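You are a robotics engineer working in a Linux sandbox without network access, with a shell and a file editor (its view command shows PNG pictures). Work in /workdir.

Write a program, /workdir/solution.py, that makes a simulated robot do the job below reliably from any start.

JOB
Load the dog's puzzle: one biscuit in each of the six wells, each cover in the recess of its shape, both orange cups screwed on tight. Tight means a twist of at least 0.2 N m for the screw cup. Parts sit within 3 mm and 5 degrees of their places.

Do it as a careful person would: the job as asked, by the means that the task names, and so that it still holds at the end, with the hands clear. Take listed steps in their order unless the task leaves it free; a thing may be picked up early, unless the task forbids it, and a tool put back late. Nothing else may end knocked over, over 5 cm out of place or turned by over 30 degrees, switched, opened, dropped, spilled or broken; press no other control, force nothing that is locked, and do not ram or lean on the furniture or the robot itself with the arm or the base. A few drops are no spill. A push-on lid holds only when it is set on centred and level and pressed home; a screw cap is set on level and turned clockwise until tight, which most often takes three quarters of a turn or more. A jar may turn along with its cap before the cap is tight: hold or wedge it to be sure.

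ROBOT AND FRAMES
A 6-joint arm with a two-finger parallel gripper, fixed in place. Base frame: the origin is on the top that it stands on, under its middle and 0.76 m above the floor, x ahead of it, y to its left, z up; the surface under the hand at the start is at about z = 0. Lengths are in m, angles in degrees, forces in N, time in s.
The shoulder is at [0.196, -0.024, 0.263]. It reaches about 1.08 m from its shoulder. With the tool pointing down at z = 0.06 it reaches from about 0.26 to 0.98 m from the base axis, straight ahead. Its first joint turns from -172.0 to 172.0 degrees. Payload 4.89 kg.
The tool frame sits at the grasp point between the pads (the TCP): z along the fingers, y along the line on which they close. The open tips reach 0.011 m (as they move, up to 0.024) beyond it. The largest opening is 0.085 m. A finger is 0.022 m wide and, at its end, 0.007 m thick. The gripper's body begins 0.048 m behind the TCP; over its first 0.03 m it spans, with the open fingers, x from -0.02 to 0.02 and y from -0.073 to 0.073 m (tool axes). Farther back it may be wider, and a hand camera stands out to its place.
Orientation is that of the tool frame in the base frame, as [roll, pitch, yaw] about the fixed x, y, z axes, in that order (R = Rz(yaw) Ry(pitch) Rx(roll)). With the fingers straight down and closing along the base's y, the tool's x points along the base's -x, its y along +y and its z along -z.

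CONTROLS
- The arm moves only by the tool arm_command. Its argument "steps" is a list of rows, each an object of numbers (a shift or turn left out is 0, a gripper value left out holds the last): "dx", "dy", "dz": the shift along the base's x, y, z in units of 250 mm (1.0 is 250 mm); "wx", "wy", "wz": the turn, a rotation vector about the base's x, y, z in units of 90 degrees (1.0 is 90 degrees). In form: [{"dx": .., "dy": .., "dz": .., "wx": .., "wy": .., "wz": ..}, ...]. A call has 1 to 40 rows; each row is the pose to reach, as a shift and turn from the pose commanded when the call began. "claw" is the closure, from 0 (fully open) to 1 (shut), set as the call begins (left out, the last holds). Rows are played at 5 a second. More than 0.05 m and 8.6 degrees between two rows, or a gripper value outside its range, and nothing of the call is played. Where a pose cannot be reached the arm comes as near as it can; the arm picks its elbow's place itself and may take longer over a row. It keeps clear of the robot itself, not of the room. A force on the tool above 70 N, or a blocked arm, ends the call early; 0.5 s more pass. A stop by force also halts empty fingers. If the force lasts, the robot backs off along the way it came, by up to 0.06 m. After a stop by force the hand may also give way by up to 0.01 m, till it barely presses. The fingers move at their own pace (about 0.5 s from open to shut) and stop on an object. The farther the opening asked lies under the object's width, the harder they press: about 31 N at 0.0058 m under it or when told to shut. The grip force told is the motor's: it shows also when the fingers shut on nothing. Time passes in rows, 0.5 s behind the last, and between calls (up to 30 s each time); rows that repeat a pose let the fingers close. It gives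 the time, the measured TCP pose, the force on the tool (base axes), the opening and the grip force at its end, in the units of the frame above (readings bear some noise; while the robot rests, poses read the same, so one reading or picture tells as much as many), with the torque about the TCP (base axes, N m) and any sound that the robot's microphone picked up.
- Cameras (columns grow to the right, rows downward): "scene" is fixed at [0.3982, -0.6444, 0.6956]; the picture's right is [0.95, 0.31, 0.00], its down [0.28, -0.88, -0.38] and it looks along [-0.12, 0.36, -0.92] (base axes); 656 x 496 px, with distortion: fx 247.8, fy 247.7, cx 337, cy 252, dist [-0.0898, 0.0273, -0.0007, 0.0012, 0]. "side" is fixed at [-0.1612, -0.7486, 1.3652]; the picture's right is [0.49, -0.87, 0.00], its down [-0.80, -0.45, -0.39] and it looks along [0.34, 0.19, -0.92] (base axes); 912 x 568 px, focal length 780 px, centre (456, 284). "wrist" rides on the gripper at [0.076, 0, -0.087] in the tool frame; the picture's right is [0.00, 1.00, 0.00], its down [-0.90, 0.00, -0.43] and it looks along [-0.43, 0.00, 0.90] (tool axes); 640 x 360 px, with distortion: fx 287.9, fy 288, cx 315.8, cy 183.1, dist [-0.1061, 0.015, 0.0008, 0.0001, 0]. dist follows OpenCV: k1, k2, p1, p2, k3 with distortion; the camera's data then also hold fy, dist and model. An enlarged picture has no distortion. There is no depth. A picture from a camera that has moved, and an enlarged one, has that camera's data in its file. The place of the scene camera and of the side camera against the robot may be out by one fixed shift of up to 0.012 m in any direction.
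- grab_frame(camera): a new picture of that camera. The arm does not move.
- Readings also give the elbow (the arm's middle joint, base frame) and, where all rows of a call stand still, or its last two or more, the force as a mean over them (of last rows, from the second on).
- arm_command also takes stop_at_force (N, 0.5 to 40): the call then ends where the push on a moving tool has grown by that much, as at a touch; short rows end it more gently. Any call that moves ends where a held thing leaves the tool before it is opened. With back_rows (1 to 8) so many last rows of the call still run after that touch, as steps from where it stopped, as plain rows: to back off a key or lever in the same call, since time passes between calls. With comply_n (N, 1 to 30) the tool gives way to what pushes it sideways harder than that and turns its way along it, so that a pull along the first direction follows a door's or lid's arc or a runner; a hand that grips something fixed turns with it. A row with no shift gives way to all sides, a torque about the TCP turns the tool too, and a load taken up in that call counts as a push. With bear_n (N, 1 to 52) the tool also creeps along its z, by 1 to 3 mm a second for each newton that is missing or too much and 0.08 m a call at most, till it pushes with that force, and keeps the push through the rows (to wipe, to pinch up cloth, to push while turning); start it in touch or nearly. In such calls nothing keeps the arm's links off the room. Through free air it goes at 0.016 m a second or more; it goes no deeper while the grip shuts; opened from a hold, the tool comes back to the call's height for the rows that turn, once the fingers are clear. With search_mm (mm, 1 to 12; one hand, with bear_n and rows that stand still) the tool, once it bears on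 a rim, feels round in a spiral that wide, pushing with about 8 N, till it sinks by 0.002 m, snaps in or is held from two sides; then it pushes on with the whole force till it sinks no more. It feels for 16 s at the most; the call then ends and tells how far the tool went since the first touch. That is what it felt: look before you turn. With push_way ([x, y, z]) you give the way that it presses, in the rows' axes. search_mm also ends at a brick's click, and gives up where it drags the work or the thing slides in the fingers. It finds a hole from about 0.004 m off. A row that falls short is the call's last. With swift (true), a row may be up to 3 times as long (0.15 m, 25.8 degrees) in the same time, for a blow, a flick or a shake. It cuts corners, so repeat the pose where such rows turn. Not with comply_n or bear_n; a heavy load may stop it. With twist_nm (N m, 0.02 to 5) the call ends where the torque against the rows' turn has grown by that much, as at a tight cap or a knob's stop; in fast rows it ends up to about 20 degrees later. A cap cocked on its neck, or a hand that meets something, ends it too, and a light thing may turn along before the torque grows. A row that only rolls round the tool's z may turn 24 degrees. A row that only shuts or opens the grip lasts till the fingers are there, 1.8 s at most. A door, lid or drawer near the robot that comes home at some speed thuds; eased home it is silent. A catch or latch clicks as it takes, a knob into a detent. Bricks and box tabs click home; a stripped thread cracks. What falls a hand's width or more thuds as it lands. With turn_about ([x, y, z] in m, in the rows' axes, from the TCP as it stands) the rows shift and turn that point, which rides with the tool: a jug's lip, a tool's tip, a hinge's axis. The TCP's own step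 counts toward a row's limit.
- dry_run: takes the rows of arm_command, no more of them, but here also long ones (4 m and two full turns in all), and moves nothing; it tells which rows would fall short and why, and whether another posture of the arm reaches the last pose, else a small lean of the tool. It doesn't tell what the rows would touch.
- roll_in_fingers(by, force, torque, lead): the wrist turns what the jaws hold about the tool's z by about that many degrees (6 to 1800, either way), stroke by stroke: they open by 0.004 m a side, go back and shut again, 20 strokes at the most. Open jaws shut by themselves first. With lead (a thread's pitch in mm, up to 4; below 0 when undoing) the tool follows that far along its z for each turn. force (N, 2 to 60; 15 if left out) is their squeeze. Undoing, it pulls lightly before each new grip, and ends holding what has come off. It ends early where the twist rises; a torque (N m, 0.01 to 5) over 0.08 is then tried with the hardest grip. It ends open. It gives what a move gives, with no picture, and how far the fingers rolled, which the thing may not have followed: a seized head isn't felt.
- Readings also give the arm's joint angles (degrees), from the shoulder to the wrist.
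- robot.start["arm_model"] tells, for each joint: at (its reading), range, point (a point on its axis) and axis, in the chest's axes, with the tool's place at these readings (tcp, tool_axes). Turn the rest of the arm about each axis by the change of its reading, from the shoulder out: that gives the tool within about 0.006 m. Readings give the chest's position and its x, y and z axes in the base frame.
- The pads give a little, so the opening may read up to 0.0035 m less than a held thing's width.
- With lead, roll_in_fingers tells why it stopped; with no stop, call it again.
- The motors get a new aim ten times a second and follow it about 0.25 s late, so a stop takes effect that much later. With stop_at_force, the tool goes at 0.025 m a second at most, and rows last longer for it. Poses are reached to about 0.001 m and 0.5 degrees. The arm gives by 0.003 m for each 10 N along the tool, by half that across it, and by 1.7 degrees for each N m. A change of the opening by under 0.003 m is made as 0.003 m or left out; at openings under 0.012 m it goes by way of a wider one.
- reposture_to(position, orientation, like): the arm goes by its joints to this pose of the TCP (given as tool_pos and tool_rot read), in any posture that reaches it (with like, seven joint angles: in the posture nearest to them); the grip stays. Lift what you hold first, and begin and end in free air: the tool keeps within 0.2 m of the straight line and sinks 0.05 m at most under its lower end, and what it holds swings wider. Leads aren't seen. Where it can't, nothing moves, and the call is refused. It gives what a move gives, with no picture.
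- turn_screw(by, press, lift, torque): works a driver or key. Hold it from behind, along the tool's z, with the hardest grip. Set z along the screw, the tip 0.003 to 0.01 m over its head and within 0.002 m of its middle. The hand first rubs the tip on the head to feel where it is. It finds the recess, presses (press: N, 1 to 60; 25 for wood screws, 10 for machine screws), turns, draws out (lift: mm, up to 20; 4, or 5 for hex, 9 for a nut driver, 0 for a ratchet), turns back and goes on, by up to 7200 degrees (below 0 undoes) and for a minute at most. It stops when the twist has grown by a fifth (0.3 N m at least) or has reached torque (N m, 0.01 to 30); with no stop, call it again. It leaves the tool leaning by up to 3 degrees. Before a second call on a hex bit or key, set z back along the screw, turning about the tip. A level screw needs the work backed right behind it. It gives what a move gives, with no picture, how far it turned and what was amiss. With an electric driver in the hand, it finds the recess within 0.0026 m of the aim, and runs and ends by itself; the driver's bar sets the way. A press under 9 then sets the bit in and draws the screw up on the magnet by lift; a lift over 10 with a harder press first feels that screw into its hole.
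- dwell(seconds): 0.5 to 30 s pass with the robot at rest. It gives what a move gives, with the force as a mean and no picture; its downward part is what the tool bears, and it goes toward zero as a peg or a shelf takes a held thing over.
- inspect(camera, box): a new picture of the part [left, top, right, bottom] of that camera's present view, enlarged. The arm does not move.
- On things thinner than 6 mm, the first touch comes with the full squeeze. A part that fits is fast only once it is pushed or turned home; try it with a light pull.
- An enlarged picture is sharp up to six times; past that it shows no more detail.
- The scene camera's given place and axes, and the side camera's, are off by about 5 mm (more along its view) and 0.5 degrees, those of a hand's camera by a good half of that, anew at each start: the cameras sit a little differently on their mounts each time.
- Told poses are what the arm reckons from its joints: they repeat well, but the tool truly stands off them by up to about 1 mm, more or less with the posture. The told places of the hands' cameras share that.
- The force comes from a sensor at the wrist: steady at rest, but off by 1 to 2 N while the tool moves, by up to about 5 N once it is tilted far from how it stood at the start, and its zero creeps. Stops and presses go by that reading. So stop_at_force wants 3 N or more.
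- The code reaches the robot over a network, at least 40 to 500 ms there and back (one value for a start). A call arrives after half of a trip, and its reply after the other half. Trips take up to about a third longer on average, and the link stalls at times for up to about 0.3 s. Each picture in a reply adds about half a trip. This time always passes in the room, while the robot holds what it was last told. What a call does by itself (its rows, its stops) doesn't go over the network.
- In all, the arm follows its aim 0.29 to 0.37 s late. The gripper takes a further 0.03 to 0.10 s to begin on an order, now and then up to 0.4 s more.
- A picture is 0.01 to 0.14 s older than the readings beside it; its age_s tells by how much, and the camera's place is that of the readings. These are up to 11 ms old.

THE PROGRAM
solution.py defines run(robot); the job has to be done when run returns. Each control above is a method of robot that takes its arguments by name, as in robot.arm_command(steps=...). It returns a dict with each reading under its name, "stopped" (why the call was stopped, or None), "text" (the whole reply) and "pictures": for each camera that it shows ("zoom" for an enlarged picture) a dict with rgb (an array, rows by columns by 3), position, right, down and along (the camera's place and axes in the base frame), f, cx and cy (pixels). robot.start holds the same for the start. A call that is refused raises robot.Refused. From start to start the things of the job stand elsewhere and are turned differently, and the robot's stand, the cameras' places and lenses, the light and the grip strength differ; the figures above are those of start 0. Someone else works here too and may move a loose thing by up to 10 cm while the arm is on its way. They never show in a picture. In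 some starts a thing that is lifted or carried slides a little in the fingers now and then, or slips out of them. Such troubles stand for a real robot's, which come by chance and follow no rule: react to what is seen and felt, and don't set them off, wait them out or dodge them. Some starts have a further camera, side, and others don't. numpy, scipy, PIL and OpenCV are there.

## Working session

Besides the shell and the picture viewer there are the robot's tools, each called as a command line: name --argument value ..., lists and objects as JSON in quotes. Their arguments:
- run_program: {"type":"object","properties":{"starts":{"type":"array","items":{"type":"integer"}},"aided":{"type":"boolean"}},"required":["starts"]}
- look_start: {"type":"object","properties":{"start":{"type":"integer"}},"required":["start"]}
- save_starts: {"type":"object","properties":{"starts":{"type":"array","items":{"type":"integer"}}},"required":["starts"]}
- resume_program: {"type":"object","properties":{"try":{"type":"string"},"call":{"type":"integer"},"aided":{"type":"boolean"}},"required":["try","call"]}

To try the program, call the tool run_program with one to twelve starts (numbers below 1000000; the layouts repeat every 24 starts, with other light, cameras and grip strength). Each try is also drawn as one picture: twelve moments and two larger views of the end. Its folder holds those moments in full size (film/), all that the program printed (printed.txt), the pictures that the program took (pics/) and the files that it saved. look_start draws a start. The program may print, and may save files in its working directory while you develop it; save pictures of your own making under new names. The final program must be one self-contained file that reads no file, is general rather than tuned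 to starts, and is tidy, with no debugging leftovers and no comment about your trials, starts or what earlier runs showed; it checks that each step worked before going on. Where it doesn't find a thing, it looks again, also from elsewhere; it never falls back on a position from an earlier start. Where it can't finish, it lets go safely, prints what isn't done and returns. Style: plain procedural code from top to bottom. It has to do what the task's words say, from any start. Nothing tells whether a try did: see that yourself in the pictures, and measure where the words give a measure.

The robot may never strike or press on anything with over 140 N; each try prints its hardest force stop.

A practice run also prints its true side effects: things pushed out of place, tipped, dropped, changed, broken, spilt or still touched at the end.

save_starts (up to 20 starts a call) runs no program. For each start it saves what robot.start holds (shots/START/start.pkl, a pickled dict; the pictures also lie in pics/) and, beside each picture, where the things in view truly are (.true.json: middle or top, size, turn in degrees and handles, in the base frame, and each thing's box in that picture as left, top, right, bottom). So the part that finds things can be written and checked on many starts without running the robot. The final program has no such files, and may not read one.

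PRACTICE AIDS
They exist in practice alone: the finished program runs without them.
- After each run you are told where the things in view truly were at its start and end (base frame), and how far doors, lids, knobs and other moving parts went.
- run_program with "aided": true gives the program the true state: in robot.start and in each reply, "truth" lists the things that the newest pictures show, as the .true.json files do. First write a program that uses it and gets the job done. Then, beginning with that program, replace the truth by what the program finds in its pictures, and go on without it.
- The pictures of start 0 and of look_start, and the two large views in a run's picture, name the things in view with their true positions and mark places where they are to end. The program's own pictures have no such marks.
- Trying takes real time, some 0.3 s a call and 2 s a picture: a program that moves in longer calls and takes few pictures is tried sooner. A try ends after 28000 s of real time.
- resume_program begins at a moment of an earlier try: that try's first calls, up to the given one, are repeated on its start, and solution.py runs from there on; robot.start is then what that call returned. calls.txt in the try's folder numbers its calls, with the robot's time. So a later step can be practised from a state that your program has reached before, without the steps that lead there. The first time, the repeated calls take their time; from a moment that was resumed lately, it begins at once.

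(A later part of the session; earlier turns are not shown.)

```bash
cd /workdir; wc -l src/*.py; cat build.sh
```

```text
  171 src/a_geometry.py
  271 src/b_motion.py
   73 src/c_camera.py
  223 src/d_fit.py
  309 src/e_find.py
  178 src/f_grasp.py
  127 src/g_card.py
  241 src/h_job.py
   82 src/z_debug.py
 1675 total
#!/bin/sh
# ./build.sh [final]
cd /workdir; cat src/[a-y]_*.py > solution.py
[ "$1" = final ] || cat src/z_debug.py >> solution.py
python -m pyflakes solution.py 2>/dev/null; python -m py_compile solution.py
```

```bash
cd /workdir; cat src/a_geometry.py src/b_motion.py
```

```text
"""Loads the dog's puzzle: a biscuit in each well, four covers in their recesses, two cups screwed on.

Poses are 4 x 4 matrices in the base frame; a thing's pose is that of the middle of its underside.
Lengths are in metres and angles in degrees.
"""
from collections import namedtuple
from itertools import islice, product
from types import SimpleNamespace

import cv2
import numpy as np
from scipy.spatial.transform import Rotation

# What is known about the robot and the things on the table; filled in by run().
W = SimpleNamespace()

# ---------------------------------------------------------------- measures of the things

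PUZZLE_TOP, NECK_TOP, LEDGE, WELL_FLOOR, WELL_RADIUS, NECK_RADIUS = 0.036, 0.048, 0.029, 0.009, 0.023, 0.0265
BOARD_TOP, BOARD_SIZES = 0.010, {"small board": (0.25, 0.20), "large board": (0.30, 0.21)}
PLATE_TOP, PLATE_RADIUS = 0.026, 0.13
WELLS = {"square": (-0.088, 0.045), "pentagon": (0.088, 0.045), "round": (-0.088, -0.045),
         "hexagon": (0.088, -0.045), "far neck": (0.0, 0.045), "near neck": (0.0, -0.045)}
NECKS = ("far neck", "near neck")
COUNTS = {"biscuit": len(WELLS), "cup": len(NECKS)}
# Number of sides (0: a circle), apothem of the cover, apothem of the outline painted round its recess.
COVERS = {"square": (4, 0.0280, 0.0325), "pentagon": (5, 0.0280, 0.0325),
          "round": (0, 0.0300, 0.0346), "hexagon": (6, 0.0285, 0.0330)}
COVER_TOP, KNOB_TOP, KNOB_RADIUS = 0.009, 0.031, 0.0095
CUP_TOP, CUP_RADIUS, CUP_HOME, CUP_PITCH_MM = 0.023, 0.0295, 0.0365, 4
BISCUIT_TOP, LOBE_AT, LOBE_RADIUS, WAIST = 0.012, (0.0145, 0.005), 0.00575, 0.0065
# The instruction card leans back from its front edge: half width, lean, height, depth of its foot.
CARD_HALF, CARD_LEAN, CARD_TOP, CARD_FOOT = 0.21, 0.150, 0.265, 0.193


class Failed(Exception):
    """A step could not be done."""


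class Missing(Failed):
    """A thing was looked for everywhere and not found."""


# ---------------------------------------------------------------- poses and solids

def shift(x=0.0, y=0.0, z=0.0):
    pose = np.eye(4)
    pose[:3, 3] = x, y, z
    return pose


def turn(x=0.0, y=0.0, z=0.0):
    """The pose turned by this rotation vector."""
    pose = np.eye(4)
    pose[:3, :3] = cv2.Rodrigues(np.radians([x, y, z]))[0]
    return pose


def inverse(pose):
    return np.linalg.inv(pose)


def apply(pose, points):
    return np.asarray(points) @ pose[:3, :3].T + pose[:3, 3]


def unit(vectors):
    return vectors / (np.linalg.norm(vectors, axis=-1, keepdims=True) + 1e-12)


def turn_between(a, b):
    """The rotation vector, in the base's axes, that takes pose a's axes to pose b's."""
    return Rotation.from_matrix(b[:3, :3] @ a[:3, :3].T).as_rotvec(degrees=True)


def angle_between(a, b):
    return np.linalg.norm(turn_between(a, b))


def distance(a, b):
    return np.linalg.norm(a[:3, 3] - b[:3, 3])


def tilt_of(pose):
    return np.degrees(np.arccos(np.clip(pose[2, 2], -1, 1)))


def levelled(pose):
    """The pose turned the shortest way till its z points straight up."""
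    axis = unit(np.cross(pose[:3, 2], [0, 0, 1]) + [1e-9, 0, 0])
    level = turn(*(axis * tilt_of(pose))) @ pose
    level[:3, 3] = pose[:3, 3]
    return level


def side_normals(sides):
    """Outward normals of a regular polygon with one side facing -y."""
    angles = np.radians(np.arange(sides) * 360 / sides - 90)
    return np.c_[np.cos(angles), np.sin(angles), np.zeros(sides)]


def prism(sides, apothem, bottom, top, at=(0.0, 0.0)):
    """A convex solid as rows (normal, offset): inside, normal . point + offset is below 0 for all rows."""
    normals = side_normals(sides or 16)
    walls = np.c_[normals, -apothem - normals[:, :2] @ at]
    return np.vstack([walls, [0, 0, 1, -top], [0, 0, -1, bottom]])


def box(left, right, front, back, bottom, top):
    return np.c_[np.vstack([-np.eye(3), np.eye(3)]), [left, front, bottom, -right, -back, -top]]


def slab(size, top, corner):
    """A board with cut corners."""
    half = np.array(size) / 2
    reach = half.sum() * 0.7071 - 0.4142 * corner
    cuts = [[0.7071 * sx, 0.7071 * sy, 0, -reach] for sx, sy in product((-1, 1), repeat=2)]
    return np.vstack([box(-half[0], half[0], -half[1], half[1], -1, top), cuts])


def placed(pose, solids):
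    back = inverse(pose)
    return [solid @ back for solid in solids]


def gap_to(solid, points):
    """A lower bound of each point's distance from the solid; negative inside."""
    return (points @ solid[:, :3].T + solid[:, 3]).max(axis=-1)


def hidden(points, eye, solids, grow=0.0):
    """Which points have one of the solids between themselves and the eye."""
    covered = np.zeros(len(points), bool)
    for solid in solids:
        start = points @ solid[:, :3].T + solid[:, 3] - grow
        rate = (eye @ solid[:, :3].T + solid[:, 3] - grow) - start
        crossing = -start / np.where(abs(rate) < 1e-12, 1e-12, rate)
        enter = np.where(rate < 0, crossing, 0).max(axis=1)
        leave = np.where(rate >= 0, crossing, 1).min(axis=1)
        covered |= np.maximum(enter, 0) < np.minimum(leave, 1)
    return covered


def part_solids(kind):
    if kind == "cup":
        return [prism(0, CUP_RADIUS, 0, CUP_TOP - 0.002)]
    if kind == "biscuit":
        lobes = [prism(0, LOBE_RADIUS - 0.0001, 0, BISCUIT_TOP, (sx * LOBE_AT[0], sy * LOBE_AT[1]))
                 for sx, sy in product((-1, 1), repeat=2)]
        return lobes + [box(-LOBE_AT[0], LOBE_AT[0], -WAIST, WAIST, 0, BISCUIT_TOP)]
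    sides, apothem, _ = COVERS[kind]
    return [prism(sides, apothem - 0.0004 * (not sides), 0, COVER_TOP), prism(0, 0.0092, 0, KNOB_TOP - 0.001)]


def prop_solid(name):
    return prism(0, PLATE_RADIUS, -1, PLATE_TOP) if name == "plate" else slab(BOARD_SIZES[name], BOARD_TOP, 0.018)


def puzzle_solids():
    necks = [prism(0, NECK_RADIUS, 0, NECK_TOP, WELLS[name]) for name in NECKS]
    return [slab((0.28, 0.195), PUZZLE_TOP, 0.022)] + necks


def card_solid():
    """The wedge that the card and its foot fill; its pose is that of the middle of its front edge."""
    front = unit(np.array([0, -CARD_TOP, CARD_LEAN]))
    back = unit(np.array([0, CARD_TOP, CARD_FOOT - CARD_LEAN]))
    return np.vstack([box(-CARD_HALF, CARD_HALF, -0.002, CARD_FOOT, -1, CARD_TOP),
                      [*front, -0.002], [*back, -back[1] * CARD_FOOT]])


# ---------------------------------------------------------------- the arm and the hand

POINTING_DOWN = np.diag([-1.0, 1.0, -1.0, 1.0])
FULL_OPENING, HALF_FINGER = 0.085, 0.011
# What the hand carries passes at this height, over everything that can stand on the puzzle.
CARRY_HEIGHT = 0.067
CAMERA_AT = np.array([0.076, 0.0, -0.087])
STAND = [box(-0.115, 0.155, -0.215, 0.13, -1, 0.1), prism(0, 0.03, 0, 1.5, (-0.08, -0.175))]


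def arm_measures(start):
    """Link lengths and offsets of the arm, from the model that the robot gives."""
    model = start["arm_model"]
    points = np.array(model["point"]) + start["chest position"]
    tcp = np.array(model["tcp"]) + start["chest position"]
    left, along = np.array(model["axis"][1]), np.array(model["tool_axes"][2])
    side = (points - points[0]) @ left
    in_plane = points - np.outer(side, left)
    tool = (tcp - points[5]) @ along
    return SimpleNamespace(
        axis=points[0], shoulder_side=side[1], wrist_side=side[5], tool=tool,
        upper=np.linalg.norm(in_plane[3] - in_plane[1]), fore=np.linalg.norm(in_plane[4] - in_plane[3]),
        wrist=np.linalg.norm(tcp - tool * along - points[5]))


def posture_of(pose):
    """First joint, reach and height of the TCP, the tool's two leans, and the last joint."""
    wrist = pose[:3, 3] - W.arm.tool * pose[:3, 2] - W.arm.axis
    aside = np.arcsin(min(1.0, W.arm.wrist_side / np.hypot(wrist[0], wrist[1])))
    swing = np.degrees(np.arctan2(wrist[1], wrist[0]) - aside)
    back = turn(z=-swing) @ shift(*-W.arm.axis)
    lean = back @ pose @ POINTING_DOWN
    pitch, roll, spin = np.degrees([np.arctan2(lean[0, 2], lean[2, 2]), -np.arcsin(lean[1, 2]),
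                                    np.arctan2(lean[1, 0], lean[1, 1])])
    return np.array([swing, lean[0, 3], pose[2, 3], pitch, roll, -spin])


def pose_of(posture):
    swing, reach, height, pitch, roll, spin = posture
    pose = turn(y=pitch) @ turn(x=roll) @ turn(z=-spin) @ POINTING_DOWN
    pose[:3, 3] = reach, W.arm.wrist_side + W.arm.tool * pose[1, 2], height
    return shift(W.arm.axis[0], W.arm.axis[1]) @ turn(z=swing) @ pose


def wrist_turn(pose):
    """How far the last joint has to turn from where it is to reach the pose."""
    return abs(posture_of(pose)[5] - posture_of(W.tool)[5])


def arm_spheres(pose):
    """Rows (x, y, z, radius) that fill the upper arm and the forearm, or None where the pose is out of reach."""
    arm = W.arm
    swing, _, _, pitch, roll, spin = posture_of(pose)
    frame = shift(*arm.axis) @ turn(z=swing)
    hub = apply(inverse(frame), pose[:3, 3] - arm.tool * pose[:3, 2])
    bend = hub - arm.wrist * turn(y=pitch)[:3, 0]
    span = np.hypot(bend[0], bend[2])
    folded = (span ** 2 - arm.upper ** 2 - arm.fore ** 2) / (2 * arm.upper * arm.fore)
    if not (-0.93 < folded < 0.975 and bend[0] > 0.03 and abs(spin) < 171 and abs(roll) < 65):
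        return None
    rise = np.arctan2(bend[2], bend[0]) + np.arccos((span ** 2 + arm.upper ** 2 - arm.fore ** 2)
                                                    / (2 * span * arm.upper))
    elbow = arm.upper * np.array([np.cos(rise), 0, np.sin(rise)])
    left = np.array([0, arm.shoulder_side, 0])
    links = [([*(0.6 * left), 0.083], [*(1.1 * left), 0.083], 4),
             ([*left, 0.07], [*(elbow / 2 + left), 0.058], 7),
             ([*(elbow / 2 + left), 0.058], [*(elbow + left), 0.07], 7),
             ([*elbow, 0.046], [bend[0], 0.005, bend[2], 0.046], 14),
             ([bend[0], -0.02, bend[2], 0.052], [*bend, 0.052], 6),
             ([*bend, 0.052], [*hub, 0.052], 4)]
    spheres = np.vstack([np.linspace(*link) for link in links])
    spheres[:, :3] = apply(frame, spheres[:, :3])
    return spheres[:18], spheres[18:]


def tip_reach(opening):
    """How far the finger tips stand out beyond the TCP; they swing on an arc as they close."""
    return np.sqrt(0.0575 ** 2 - (opening / 2 - 0.0055) ** 2) - 0.033


def hand_spheres(opening):
    """Rows (x, y, z, radius) on the fingers and in the gripper's body, in the tool frame."""
    tip = tip_reach(opening)
    rows = [(x * (HALF_FINGER + 0.06 * up), side * (opening / 2 + out * (0.007 + 0.47 * up)), tip - up,
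             0.001 + 0.08 * up)
            for side, x, out, up in product((-1, 1), (-1, -0.5, 0, 0.5, 1), (0, 1),
                                            (0, 0.005, 0.011, 0.02, 0.03, 0.04, 0.05))]
    knuckle = max(opening / 2 + 0.012, 0.042)
    rows += [(0, side * knuckle, z, 0.026) for side, z in product((-1, 0, 1), (tip - 0.068, -0.075))]
    rows += [(0, 0, -z, 0.052) for z in (0.10, 0.13, 0.16, 0.19, 0.22, 0.26)]
    rows += [(0.082, 0, -0.10, 0.034), (0.055, 0, -0.11, 0.02), (-0.045, 0, -0.12, 0.035)]
    return np.array(rows)


def hand_solids(opening):
    """The fingers and their links as the hand camera sees them, in the tool frame."""
    tip, half = tip_reach(opening), opening / 2
    finger = np.vstack([box(-0.0125, 0.0125, half, 1, tip - 0.06, tip),
                        [0, 0.905, 0.425, -0.905 * (half + 0.008) - 0.425 * tip]])
    link = box(-0.02, 0.02, half + 0.002, max(half + 0.033, 0.064), -0.1, tip - 0.036)
    mirror = [1, -1, 1, 1]
    return [finger, link, finger * mirror, link * mirror, box(-0.02, 0.02, -0.06, 0.06, -0.1, -0.03)]


def card_solids():
    return [] if W.card is None else placed(W.card, [card_solid()])


def fixed_solids():
    """The table, the stand, the card with what stands behind it, the boards and the plate."""
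    solids = [np.array([[0, 0, 1, 0]])] + STAND + card_solids()
    if W.card is not None:
        solids += placed(W.card, [box(-0.25, 0.32, CARD_FOOT, 0.45, -1, 0.19)])
    for name, pose in W.props.items():
        solids += placed(pose, [prop_solid(name)])
    return solids


def obstacles(but=None):
    solids = fixed_solids()
    if W.puzzle is not None:
        solids += placed(W.puzzle, puzzle_solids())
    for part in W.parts:
        if part is not but and part is not W.held and part.score > 0.35:
            solids += placed(part.pose, part_solids(part.kind))
    return solids


def clearance(pose, spheres, solids):
    """The least gap between the solids and the arm with these tool-frame spheres; -1 if out of reach."""
    arm = arm_spheres(pose)
    if arm is None:
        return -1.0
    upper, fore = arm
    points, radii = np.vstack([apply(pose, spheres[:, :3]), fore[:, :3]]), np.r_[spheres[:, 3], fore[:, 3]]
    gaps = [(gap_to(solid, points) - radii).min() for solid in solids]
    return min(gaps + [(gap_to(solid, upper[:, :3]) - upper[:, 3]).min() + 0.01 for solid in card_solids()])


def moving_spheres(opening):
    """The hand together with what it holds."""
    spheres = hand_spheres(opening)
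    if W.held is None:
        return spheres
    rim = apply(W.grip, EDGES[W.held.kind][::3, :3])
    return np.vstack([spheres, np.c_[rim, np.full(len(rim), 0.001)]])


# ---------------------------------------------------------------- moving

def note(reply, aim=None):
    """Keeps a reply's readings. Where the tool has reached its aim, the aim is truer than the noisy reading."""
    W.reply, W.opening = reply, reply["opening"]
    W.reading = shift(*reply["tool_pos"])
    W.reading[:3, :3] = Rotation.from_euler("xyz", reply["tool_rot"], degrees=True).as_matrix()
    arrived = aim is not None and not reply["stopped"] and distance(aim, W.reading) < 0.002
    W.tool = aim if arrived and angle_between(aim, W.reading) < 0.7 else W.reading
    if W.held is not None and reply["grasp_force"] < 1:
        kind, W.dropped = W.held.kind, True
        let_fall()
        raise Failed(f"the {kind} slipped out of the fingers")
    if any(words in (reply["stopped"] or "") for words in ("passed its limit", "blocked")):
        raise Failed("the hand met something hard")


def forget(part):
    W.parts = [other for other in W.parts if other is not part]


def let_fall():
    """Notes that the held part has left the fingers and lies somewhere below them."""
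    forget(W.held)
    W.held, W.unsure_at = None, (W.tool @ W.grip)[:3, 3] * [1, 1, 0]


def rows_through(poses):
    """Rows for the robot. Past half a turn the rotation vector goes on growing rather than flip round."""
    rows, spin = [], np.zeros(3)
    for pose in poses:
        short = turn_between(W.tool, pose)
        spin = min(short, short - 360 * unit(short), key=lambda other: np.linalg.norm(other - spin))
        values = np.r_[(pose[:3, 3] - W.tool[:3, 3]) / 0.25, spin / 90]
        rows.append(dict(zip(("dx", "dy", "dz", "wx", "wy", "wz"), values.tolist())))
    return rows


def line(start, goal, step=0.03, degrees=7.0):
    """Poses along the straight way from start (left out) to goal."""
    spin = turn_between(start, goal)
    count = int(max(1, np.ceil(distance(start, goal) / step), np.ceil(np.linalg.norm(spin) / degrees)))
    poses = []
    for share in np.arange(1, count + 1) / count:
        pose = turn(*(share * spin)) @ start
        pose[:3, 3] = start[:3, 3] + share * (goal[:3, 3] - start[:3, 3])
        poses.append(pose)
    return poses


def sweep(start, goal):
    """Poses from one posture (left out) to another, with the arm swinging about its first joint."""
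    change = abs(goal - start)
    length = np.radians(change[0]) * max(start[1], goal[1]) + np.hypot(change[1], change[2]) + 0.004 * change[4]
    spin = abs(goal[0] - start[0] - goal[5] + start[5]) + change[3] + change[4]
    count = int(max(1, np.ceil(length / 0.035), np.ceil(spin / 7)))
    return [pose_of(start + (goal - start) * (index + 1) / count) for index in range(count)]


def claw_for(opening):
    return float(np.clip(1 - opening / FULL_OPENING, 0, 1))


def follow(poses, **options):
    """Plays the poses and lets the arm settle; tells whether it was not stopped on the way."""
    poses = list(poses) + [poses[-1]] * 2
    for first in range(0, len(poses), 36):
        batch = poses[first:first + 36]
        note(W.robot.arm_command(steps=rows_through(batch), **options), batch[-1])
        if W.reply["stopped"] or "out of reach" in W.reply["text"]:
            return False
    return True


def set_opening(opening):
    note(W.robot.arm_command(steps=[{}] * 5, claw=claw_for(opening)), W.tool)


def rise(height):
    follow(line(W.tool, shift(z=height) @ W.tool, 0.015))


def feel_to(goal, force=5.0):
    """Creeps to the goal; tells whether something was touched on the way."""
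    return not follow(line(W.tool, goal, 0.003, 2.0), stop_at_force=force)


def plan_route(goal, opening):
    """A clear way to the goal, as low as it can be, or None."""
    spheres, solids = moving_spheres(opening), obstacles()
    if clearance(goal, spheres, solids) < 0:
        return None
    start, end = posture_of(W.tool), posture_of(goal)
    least = min(0.004, clearance(W.tool, spheres, solids) - 0.001, clearance(goal, spheres, solids) - 0.001)
    lowest = CARRY_HEIGHT + spheres[:, 2].max()
    routes = [[start, end]] if distance(W.tool, goal) < 0.03 or min(start[2], end[2]) > lowest else []
    for height in lowest + np.array([0, 0.02, 0.06, 0.13, 0.21, 0.29]):
        up, over = start.copy(), end.copy()
        up[2], over[2] = max(height, start[2]), max(height, end[2])
        turned, unturned = np.r_[up[:3], over[3:]], np.r_[over[:3], up[3:]]
        routes += [[start, up, over, end], [start, up, turned, over, end], [start, up, unturned, over, end]]
    for route in routes:
        poses = [pose for a, b in zip(route, route[1:]) if abs(a - b).max() > 1e-6 for pose in sweep(a, b)]
        if all(clearance(pose, spheres, solids) > least for pose in poses):
            return poses or [goal]
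    return None


def robot_accepts(poses):
    """Asks the robot whether it can pass through these poses."""
    chosen = poses[::-(len(poses) // 30 + 1)][::-1]
    return "would fall short" not in W.robot.dry_run(steps=rows_through(chosen))["text"]


def travel(goal, opening=None, then=()):
    """Goes to the goal by a clear way, if there is one and the poses in `then` can be reached from it."""
    route = plan_route(goal, W.opening if opening is None else opening)
    if route is None or not robot_accepts(route + list(then)):
        return False
    follow(route, **({} if opening is None else {"claw": claw_for(opening)}))
    return distance(W.tool, goal) < 0.005
```

```bash
cd /workdir; cat src/f_grasp.py src/h_job.py
```

```text
# ---------------------------------------------------------------- taking a part

# For each way to hold a thing: its width, the opening to come down with, the height of the tips on it, and how far
# under its width the fingers are told to shut. A biscuit keeps a dent from a firm grip.
Hold = namedtuple("Hold", "width opening height bite")
BY_ENDS, BY_CORNERS = Hold(0.0403, 0.053, 0.005, 0.002), Hold(0.0418, 0.053, 0.005, 0.002)
BY_WAIST, BY_KNOB = Hold(0.020, 0.032, 0.005, 0.0038), Hold(0.018, 0.036, 0.013, 0.006)
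BY_RIM, BY_NECK = Hold(2 * CUP_RADIUS, 0.076, 0.007, 0.006), Hold(2 * NECK_RADIUS, 0.07, PUZZLE_TOP + 0.0075, 0.006)
STAND_OFF = 0.04


def grasp_pose(pose, hold, yaw, lean, height):
    """The tool on a part: closing across `yaw`, leaning about the closing line, its lowest corner at this height."""
    dip = HALF_FINGER * np.sin(np.radians(lean))
    tips = pose @ turn(z=yaw) @ shift(-dip, 0, height + abs(dip)) @ turn(y=lean) @ POINTING_DOWN
    return tips @ shift(z=-tip_reach(hold.width))


def grasps_for(part):
    """Ways to take the part with a clear hand, as (hold, tool pose), the best first."""
    if part.kind == "biscuit":
        # The waist comes last: a finger can wedge between the lobes.
        ways = [(BY_CORNERS if skew else BY_ENDS, yaw + skew, lean, 0.4 * abs(lean) + 20 * bool(skew))
                for yaw, skew, lean in product((90, 270), (0, -11, 11, -22, 22), range(-80, 81, 8))]
        ways += [(BY_WAIST, yaw, lean, 45 + abs(lean)) for yaw in (0, 180) for lean in range(-48, 49, 8)]
    else:
        ways = [(BY_RIM if part.kind == "cup" else BY_KNOB, yaw, lean, 1.5 * abs(lean))
                for yaw in range(0, 360, 15) for lean in range(-42, 43, 6)]
    solids, choices = obstacles(part), []
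    for hold, yaw, lean, cost in ways:
        lowest = hold.height - (0.003 if part.kind == "biscuit" and abs(lean) > 10 else 0)
        opened, clear = hand_spheres(hold.opening), []
        for height in np.arange(lowest, hold.height + 0.0035, 0.0015):
            pose = grasp_pose(part.pose, hold, yaw, lean, height)
            if (clearance(pose, np.vstack([opened, hand_spheres(hold.width)]), solids) > 0.0005
                    and clearance(pose @ shift(z=-STAND_OFF), opened, solids) > 0.002):
                sides = clearance(shift(z=0.002) @ pose, hand_spheres(hold.opening + 0.005), solids)
                clear.append((4000 * (height - lowest) + 6000 * max(0.0, 0.003 - sides), pose))
                if sides > 0.003:
                    break
        if clear:
            cramped, pose = min(clear, key=lambda choice: choice[0])
            # A hand that leans is to have its camera on the upper side.
            cost += cramped + 0.3 * (180 - tilt_of(pose)) + 25 * max(0.0, -pose[2, 0]) + 0.04 * wrist_turn(pose)
            cost += sum(60 / (1 + (angle_between(pose, miss) / 15) ** 2) for miss in part.misses)
            choices.append((cost, hold, pose))
    return [choice[1:] for choice in sorted(choices, key=lambda choice: choice[0])]


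def approach(part):
    """Brings the open hand in front of the best grasp that the arm can reach."""
    refused = []
    for hold, pose in grasps_for(part):
        if len(refused) < 40 and all(angle_between(pose, other) > 10 for other in refused):
            if travel(pose @ shift(z=-STAND_OFF), hold.opening, then=[pose]):
                return hold, pose
            refused.append(pose)
    part.misses.append(W.tool)
    raise Failed(f"there is no clear way to take the {part.kind}")


def draw_back():
    follow(line(W.tool, W.tool @ shift(z=-STAND_OFF), 0.015))


def close_look(part):
    return snap_close(apply(part.pose, [0, 0, 0.01]), 0.036 if part.kind == "biscuit" else 0.05)


def locate(kind):
    """Finds a loose part of this kind and leaves the hand camera close over it; gives it and the view."""
    places, doubtful = [(place, span) for span in (0.36, 0.25) for place in lookouts()], []
    while True:
        parts = [part for part in loose(kind) if sum(distance(part.pose, pose) < 0.02 for pose in doubtful) < 2]
        if W.unsure_at is not None:
            place, W.unsure_at = W.unsure_at, None
            survey(place, 0.28)
        elif parts and len(doubtful) < 20:
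            expected = parts[0]
            doubtful.append(expected.pose)
            if survey(expected.pose[:3, 3], 0.2):
                part = next((part for part in loose(kind) if distance(part.pose, expected.pose) < 0.03), expected)
                forget(part)
                view = close_look(part)
                if measure_part(part, [view]):
                    W.parts.append(part)
                    return part, view
        elif places:
            survey(*places.pop(0))
        else:
            raise Missing(f"no loose {kind} was found")


def squeeze(hold):
    """Shuts the fingers on something of about the hold's width or a little less; tells whether they hold it."""
    for narrower in np.arange(0, 0.007, 0.6 * hold.bite):
        set_opening(hold.width - hold.bite - narrower)
        if W.reply["grasp_force"] > 3000 * (hold.bite - 0.001):
            return W.opening < hold.width + 0.0035
        # The gripper makes no small changes, so the next try begins from a wider opening.
        set_opening(W.opening + 0.004)
    return False


def take(kind):
    """Takes a loose part of this kind and lifts it."""
    part, view = locate(kind)
    views, place = [view], part.pose[:3, 3]
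    if tilt_of(part.pose) > 1 and look_at(place, 0.2, 0.7 * unit(place * [1, 1, 0]) - [0, 0, 1]):
        views.append(close_look(part))
        measure_part(part, views)
    approach(part)
    if not measure_part(part, views + [close_look(part)]):
        raise Failed(f"the {kind} is no longer where it was")
    hold, pose = approach(part)
    part.misses.append(pose)
    if feel_to(pose):
        if distance(W.tool, pose) > 0.003:
            draw_back()
            raise Failed(f"the fingers met something beside the {kind}")
        rise(0.001)
    if not squeeze(hold):
        set_opening(hold.opening)
        draw_back()
        raise Failed(f"the fingers missed the {kind}")
    W.held, W.hold, W.grip = part, hold, inverse(W.tool) @ part.pose
    lifted = shift(z=0.012) @ W.tool
    follow([lifted] + line(lifted, shift(z=0.005) @ pose @ shift(z=-STAND_OFF), 0.015))


def check_grip():
    """Measures how the part sits in the fingers, where it may have slid or turned."""
    kind = W.held.kind
    view = snap_close(apply(W.tool @ W.grip, [0, 0, 0.01]), 0.03 if kind == "biscuit" else 0.04)
    view.camera, view.hand = inverse(W.tool) @ view.camera, hand_solids(W.opening)
    fits = [refine(kind, [view], W.grip, 0.0015)]
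    for free, spread, doubt in ((ROCKING, 0.003, 0.06), (SLIDING, 0.002, 0.12), (SLIDING, 0.004, 0.12),
                                (SLIDING, 0.007, 0.12)):
        slid, _ = search(kind, [view], np.array([W.grip]), spread, 0.0004, free)
        slid, share = refine(kind, [view], slid, 0.001, free)
        fits.append((slid, share - doubt))
    grip, share = max(fits, key=lambda fit: fit[1])
    if share > 0.35:
        W.grip = grip


def release():
    """Lets go of the held part where it is and draws the hand back."""
    W.held.pose, W.held = W.tool @ W.grip, None
    set_opening(W.hold.opening)
    draw_back()


def tidy_hand():
    """Puts what the hand holds back where it lay, or else down where it is, and draws the hand up."""
    if W.held is not None:
        travel(shift(z=0.025) @ W.held.pose @ inverse(W.grip))
        feel_to(shift(z=-0.003 - (W.tool @ W.grip)[2, 3]) @ W.tool, 4.0)
        release()
    elif W.reply["grasp_force"] > 3:
        set_opening(W.opening + 0.015)
    if W.tool[2, 3] < 0.09:
        rise(0.09 - W.tool[2, 3])


def reach_over(well, height, opening, closing=np.zeros(3)):
    """Brings the upright hand over a well; gives the pose that has its tips at this height there.

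    With `closing`, the fingers are to close along that direction.
    """
    tips = [well_pose(well, height) @ turn(z=yaw) @ POINTING_DOWN for yaw in range(0, 360, 15)]
    for pose in sorted(tips, key=lambda pose: wrist_turn(pose) - 1000 * abs(pose[:3, 1] @ closing)):
        pose = pose @ shift(z=-tip_reach(opening))
        if travel(shift(z=CARRY_HEIGHT + 0.006 - height) @ pose, opening, then=[pose]):
            return pose
    raise Failed(f"there is no clear way to the {well} well")


# ---------------------------------------------------------------- loading the puzzle

TIGHT_TWIST = 0.32


def line_up(goals_now):
    """Carries the held part over its place and measures both again till they agree.

    goals_now gives the tool poses that would put the part in its place; the chosen one is returned.
    """
    def over(goal):
        return shift(z=CARRY_HEIGHT + 0.001 - (goal @ W.grip)[2, 3]) @ goal

    def awkwardness(goal):
        return 180 - tilt_of(goal) + 2 * tilt_of(goal @ W.grip) + 0.1 * wrist_turn(goal)

    just_found = False
    for _ in range(5):
        spheres, solids = hand_spheres(W.hold.opening), obstacles()
        for goal in sorted(goals_now(), key=awkwardness):
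            if clearance(shift(z=0.008) @ goal, spheres, solids) > 0 and travel(over(goal), then=[goal]):
                break
        else:
            W.unsure_at = W.puzzle[:3, 3]
            raise Failed(f"there is no clear way to bring the {W.held.kind} to its place")
        check_grip()
        if not check_puzzle() and not just_found:
            find_puzzle_again()
            just_found = True
            continue
        for better in goals_now():
            if distance(better, goal) < 0.006 and angle_between(better, goal) < 5:
                follow(line(W.tool, shift(z=0.014) @ better, 0.008, 2.0))
                return better
    raise Failed(f"the {W.held.kind} could not be lined up with its place")


def lower_into(goals_now, slack):
    """Lowers the held part till it is within `slack` of the depth of its place, feeling for the hole if need be."""
    for _ in range(4):
        goal = line_up(goals_now)
        feel_to(goal, 4.0)
        if W.tool[2, 3] - goal[2, 3] > slack:
            note(W.robot.arm_command(steps=[{}] * 3, bear_n=8, search_mm=4, push_way=[0, 0, -1]))
        if W.tool[2, 3] - goal[2, 3] < slack:
            return
        rise(0.02)
    raise Failed(f"the {W.held.kind} would not go into its place")


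def top_over(well, height):
    """Touches what sits on a well with the shut fingers; gives how far its top is over this height."""
    pose = reach_over(well, height, 0.0)
    feel_to(shift(z=-0.006) @ pose, 3.0)
    top = W.tool[2, 3] - pose[2, 3]
    rise(0.025)
    return top


def holds_biscuit(well, faintest):
    """Looks straight into a well, and notes the biscuit if one lies in it.

    The floor of an empty well shows only soft shadows. A biscuit has small dark dots or, if it lies upside down,
    at least an outline sharper than `faintest`.
    """
    def near_well():
        return [part for part in loose("biscuit") if np.linalg.norm((part.pose - floor)[:2, 3]) < 0.03]

    look_into(well)
    floor = well_pose(well, WELL_FLOOR)
    view = snap_close(floor[:3, 3], 0.034)
    x, y = np.meshgrid(*[np.linspace(-0.02, 0.02, 161)] * 2)
    grey = sample(view.image, project(view, apply(floor, np.dstack([x, y, np.full_like(x, BISCUIT_TOP)])))).mean(axis=2)
    dots = cv2.GaussianBlur(grey, (0, 0), 4) - cv2.GaussianBlur(grey, (0, 0), 2)
    edges = abs(cv2.GaussianBlur(grey, (0, 0), 3) - cv2.GaussianBlur(grey, (0, 0), 1.5))
    if dots[np.hypot(x, y) < 0.013].max() < 0.088 and np.percentile(edges[np.hypot(x, y) < 0.0175], 95) < faintest:
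        return False
    pose, _ = search("sunk biscuit", [view], pose_grid(floor, 0.004, 0.001, range(0, 180, 4)), 0.0012, 0.0005)
    if refine("sunk biscuit", [view], pose, 0.001)[1] < 0.6:
        survey(floor[:3, 3], 0.2)
        if any(measure_part(part, [close_look(part)]) for part in near_well()):
            return False
    for part in near_well():
        forget(part)
    W.parts.append(SimpleNamespace(kind="biscuit", pose=pose, score=1.0, well=well, misses=[]))
    return True


def load_biscuit(well):
    def goals_now():
        """The biscuit over the middle of the well, and the finger tips just over what they are too wide for."""
        rim = NECK_TOP if well in NECKS else LEDGE if W.hold is BY_WAIST else PUZZLE_TOP
        middle, tip = apply(W.grip, [0, 0, BISCUIT_TOP / 2]), tip_reach(W.opening)
        goals = []
        for yaw, lean in product(range(0, 360, 30), range(-64, 65, 8)):
            pose = turn(z=yaw) @ turn(y=lean) @ POINTING_DOWN @ shift(*-middle)
            lowest = apply(pose, [[x, 0, tip] for x in (-HALF_FINGER, HALF_FINGER)])[:, 2].min()
            goals.append(well_pose(well, rim + 0.001 - lowest) @ pose)
        return [goal for goal in goals if tilt_of(goal @ W.grip) < 36]

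    if W.dropped and holds_biscuit(well, 0.024):
        return
    take("biscuit")
    lower_into(goals_now, 0.0025)
    dropped, W.dropped = W.dropped, True
    let_fall()
    set_opening(W.hold.opening)
    draw_back()
    if not holds_biscuit(well, 0.013):
        raise Failed("the biscuit does not lie in its well")
    W.dropped, W.unsure_at = dropped, None


def fit_cover(kind):
    def goals_now():
        sides = COVERS[kind][0] or 12
        return [well_pose(kind, LEDGE - 0.002) @ turn(z=360 * side / sides) @ inverse(W.grip) for side in range(sides)]

    take(kind)
    cover = W.held
    lower_into(goals_now, 0.005)
    release()
    if not -0.003 < top_over(kind, LEDGE + KNOB_TOP) < 0.0018:
        raise Failed("the cover does not sit down in its recess")
    cover.well = kind


def twist_tight():
    """Turns the cup in small steps, bearing on it to hold the puzzle, till the wrist reads a tight twist."""
    twist = 0.0
    set_opening(0.0)
    if abs(W.opening - BY_RIM.width) < 0.004:
        note(W.robot.arm_command(steps=[{}] * 3, bear_n=10))
        slack = W.reply["moment"][2]
        for _ in range(16):
            note(W.robot.arm_command(steps=[{"wz": -3 / 90}] * 3, bear_n=10))
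            twist = W.reply["moment"][2] - slack
            if twist > TIGHT_TWIST or W.reply["stopped"]:
                break
    set_opening(BY_RIM.opening)
    draw_back()
    return twist > TIGHT_TWIST


def roll_cup(neck, cup, degrees):
    """Rolls the cup on its neck till the twist rises or, turned the other way, till it comes off."""
    if feel_to(reach_over(neck, cup.pose[2, 3] - W.puzzle[2, 3] + BY_RIM.height + 0.002, BY_RIM.opening)):
        draw_back()
        raise Failed("the fingers met something beside the cup")
    limit = {"torque": 0.14} if degrees > 0 else {}
    note(W.robot.roll_in_fingers(by=degrees, force=25, lead=CUP_PITCH_MM * int(np.sign(degrees)), **limit))


def screw_cup(neck):
    def goals_now():
        return [well_pose(neck, NECK_TOP - 0.008) @ turn(z=yaw) @ inverse(W.grip) for yaw in range(0, 360, 30)]

    cup = next((part for part in W.parts if part.kind == "cup" and part.well == neck), None)
    if cup is None:
        take("cup")
        cup = W.held
        lower_into(goals_now, 0.005)
        cup.well = neck
        release()
    else:
        look_into(neck)
    roll_cup(neck, cup, 720)
    cup.pose = well_pose(neck, CUP_HOME)
    tight = twist_tight()
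    check_puzzle()
    top = top_over(neck, CUP_HOME + CUP_TOP)
    if tight and abs(top) < 0.0018:
        return
    cup.pose = well_pose(neck, CUP_HOME + top)
    if tight or top > 0.0065:
        roll_cup(neck, cup, -720)
        set_opening(BY_RIM.opening)
    if tight or not -0.004 < top < 0.0065:
        cup.well = None
    raise Failed("the cup is not screwed down tight")


def screw_last_cup(neck):
    """The puzzle is slid by this neck, so it goes back to its own place before the neck is capped."""
    put_puzzle_back()
    screw_cup(neck)


def attempt(step, well, tries=7):
    """Does one step of the job, beginning it anew after a mishap; tells whether it worked."""
    for _ in range(tries):
        try:
            tidy_hand()
            bring_in_reach(well)
            step(well)
            return True
        except (Failed, W.robot.Refused) as trouble:
            print(f"At the {well} well: {trouble}.")
            if isinstance(trouble, Missing):
                break
    return False


def load_puzzle(undone):
    """Does the steps in the order that the card gives, striking each from `undone` once it is checked."""
    find_scene()
    make_room()
    calibrate_camera()
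    for place in lookouts()[:2]:
        survey(place, 0.36, props=True)
    # The wells farthest from the biscuits come first, so that no biscuit is carried over a full well.
    source = np.median([part.pose[:3, 3] for part in loose("biscuit")[:6]] or [W.arm.axis], axis=0)
    wells = sorted(WELLS, key=lambda well: -np.linalg.norm(well_pose(well, 0)[:3, 3] - source))
    for well in wells + wells:
        if ("biscuit", well) in undone and attempt(load_biscuit, well):
            undone.remove(("biscuit", well))
    for well in COVERS:
        if ("biscuit", well) not in undone and attempt(fit_cover, well):
            undone.remove(("cover", well))
    inner, outer = sorted(NECKS, key=lambda neck: range_of(neck, W.puzzle))
    for well, step in ((inner, screw_cup), (outer, screw_last_cup)):
        if ("biscuit", well) not in undone and attempt(step, well):
            undone.remove(("cup", well))


def run(robot):
    vars(W).update(robot=robot, arm=arm_measures(robot.start), random=np.random.default_rng(0), mountings=[],
                   mount_error=np.eye(4), puzzle=None, puzzle_home=None, card=None, card_home=None, props={},
                   prop_scores={}, parts=[], held=None, unsure_at=None, dropped=False)
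    note(robot.start)
    W.lens = make_view(robot.start["pictures"]["wrist"])
    undone = [(thing, well) for well in WELLS for thing in ("biscuit", "cup" if well in NECKS else "cover")]
    for step in (lambda: load_puzzle(undone), tidy_hand, put_card_back, lambda: rise(0.06)):
        try:
            step()
        except (Failed, robot.Refused) as trouble:
            print(f"Stopped: {trouble}.")
    for thing, well in undone:
        print(f"Not done: the {thing} of the {well} well.")
    if not undone:
        print("The puzzle is loaded.")
```

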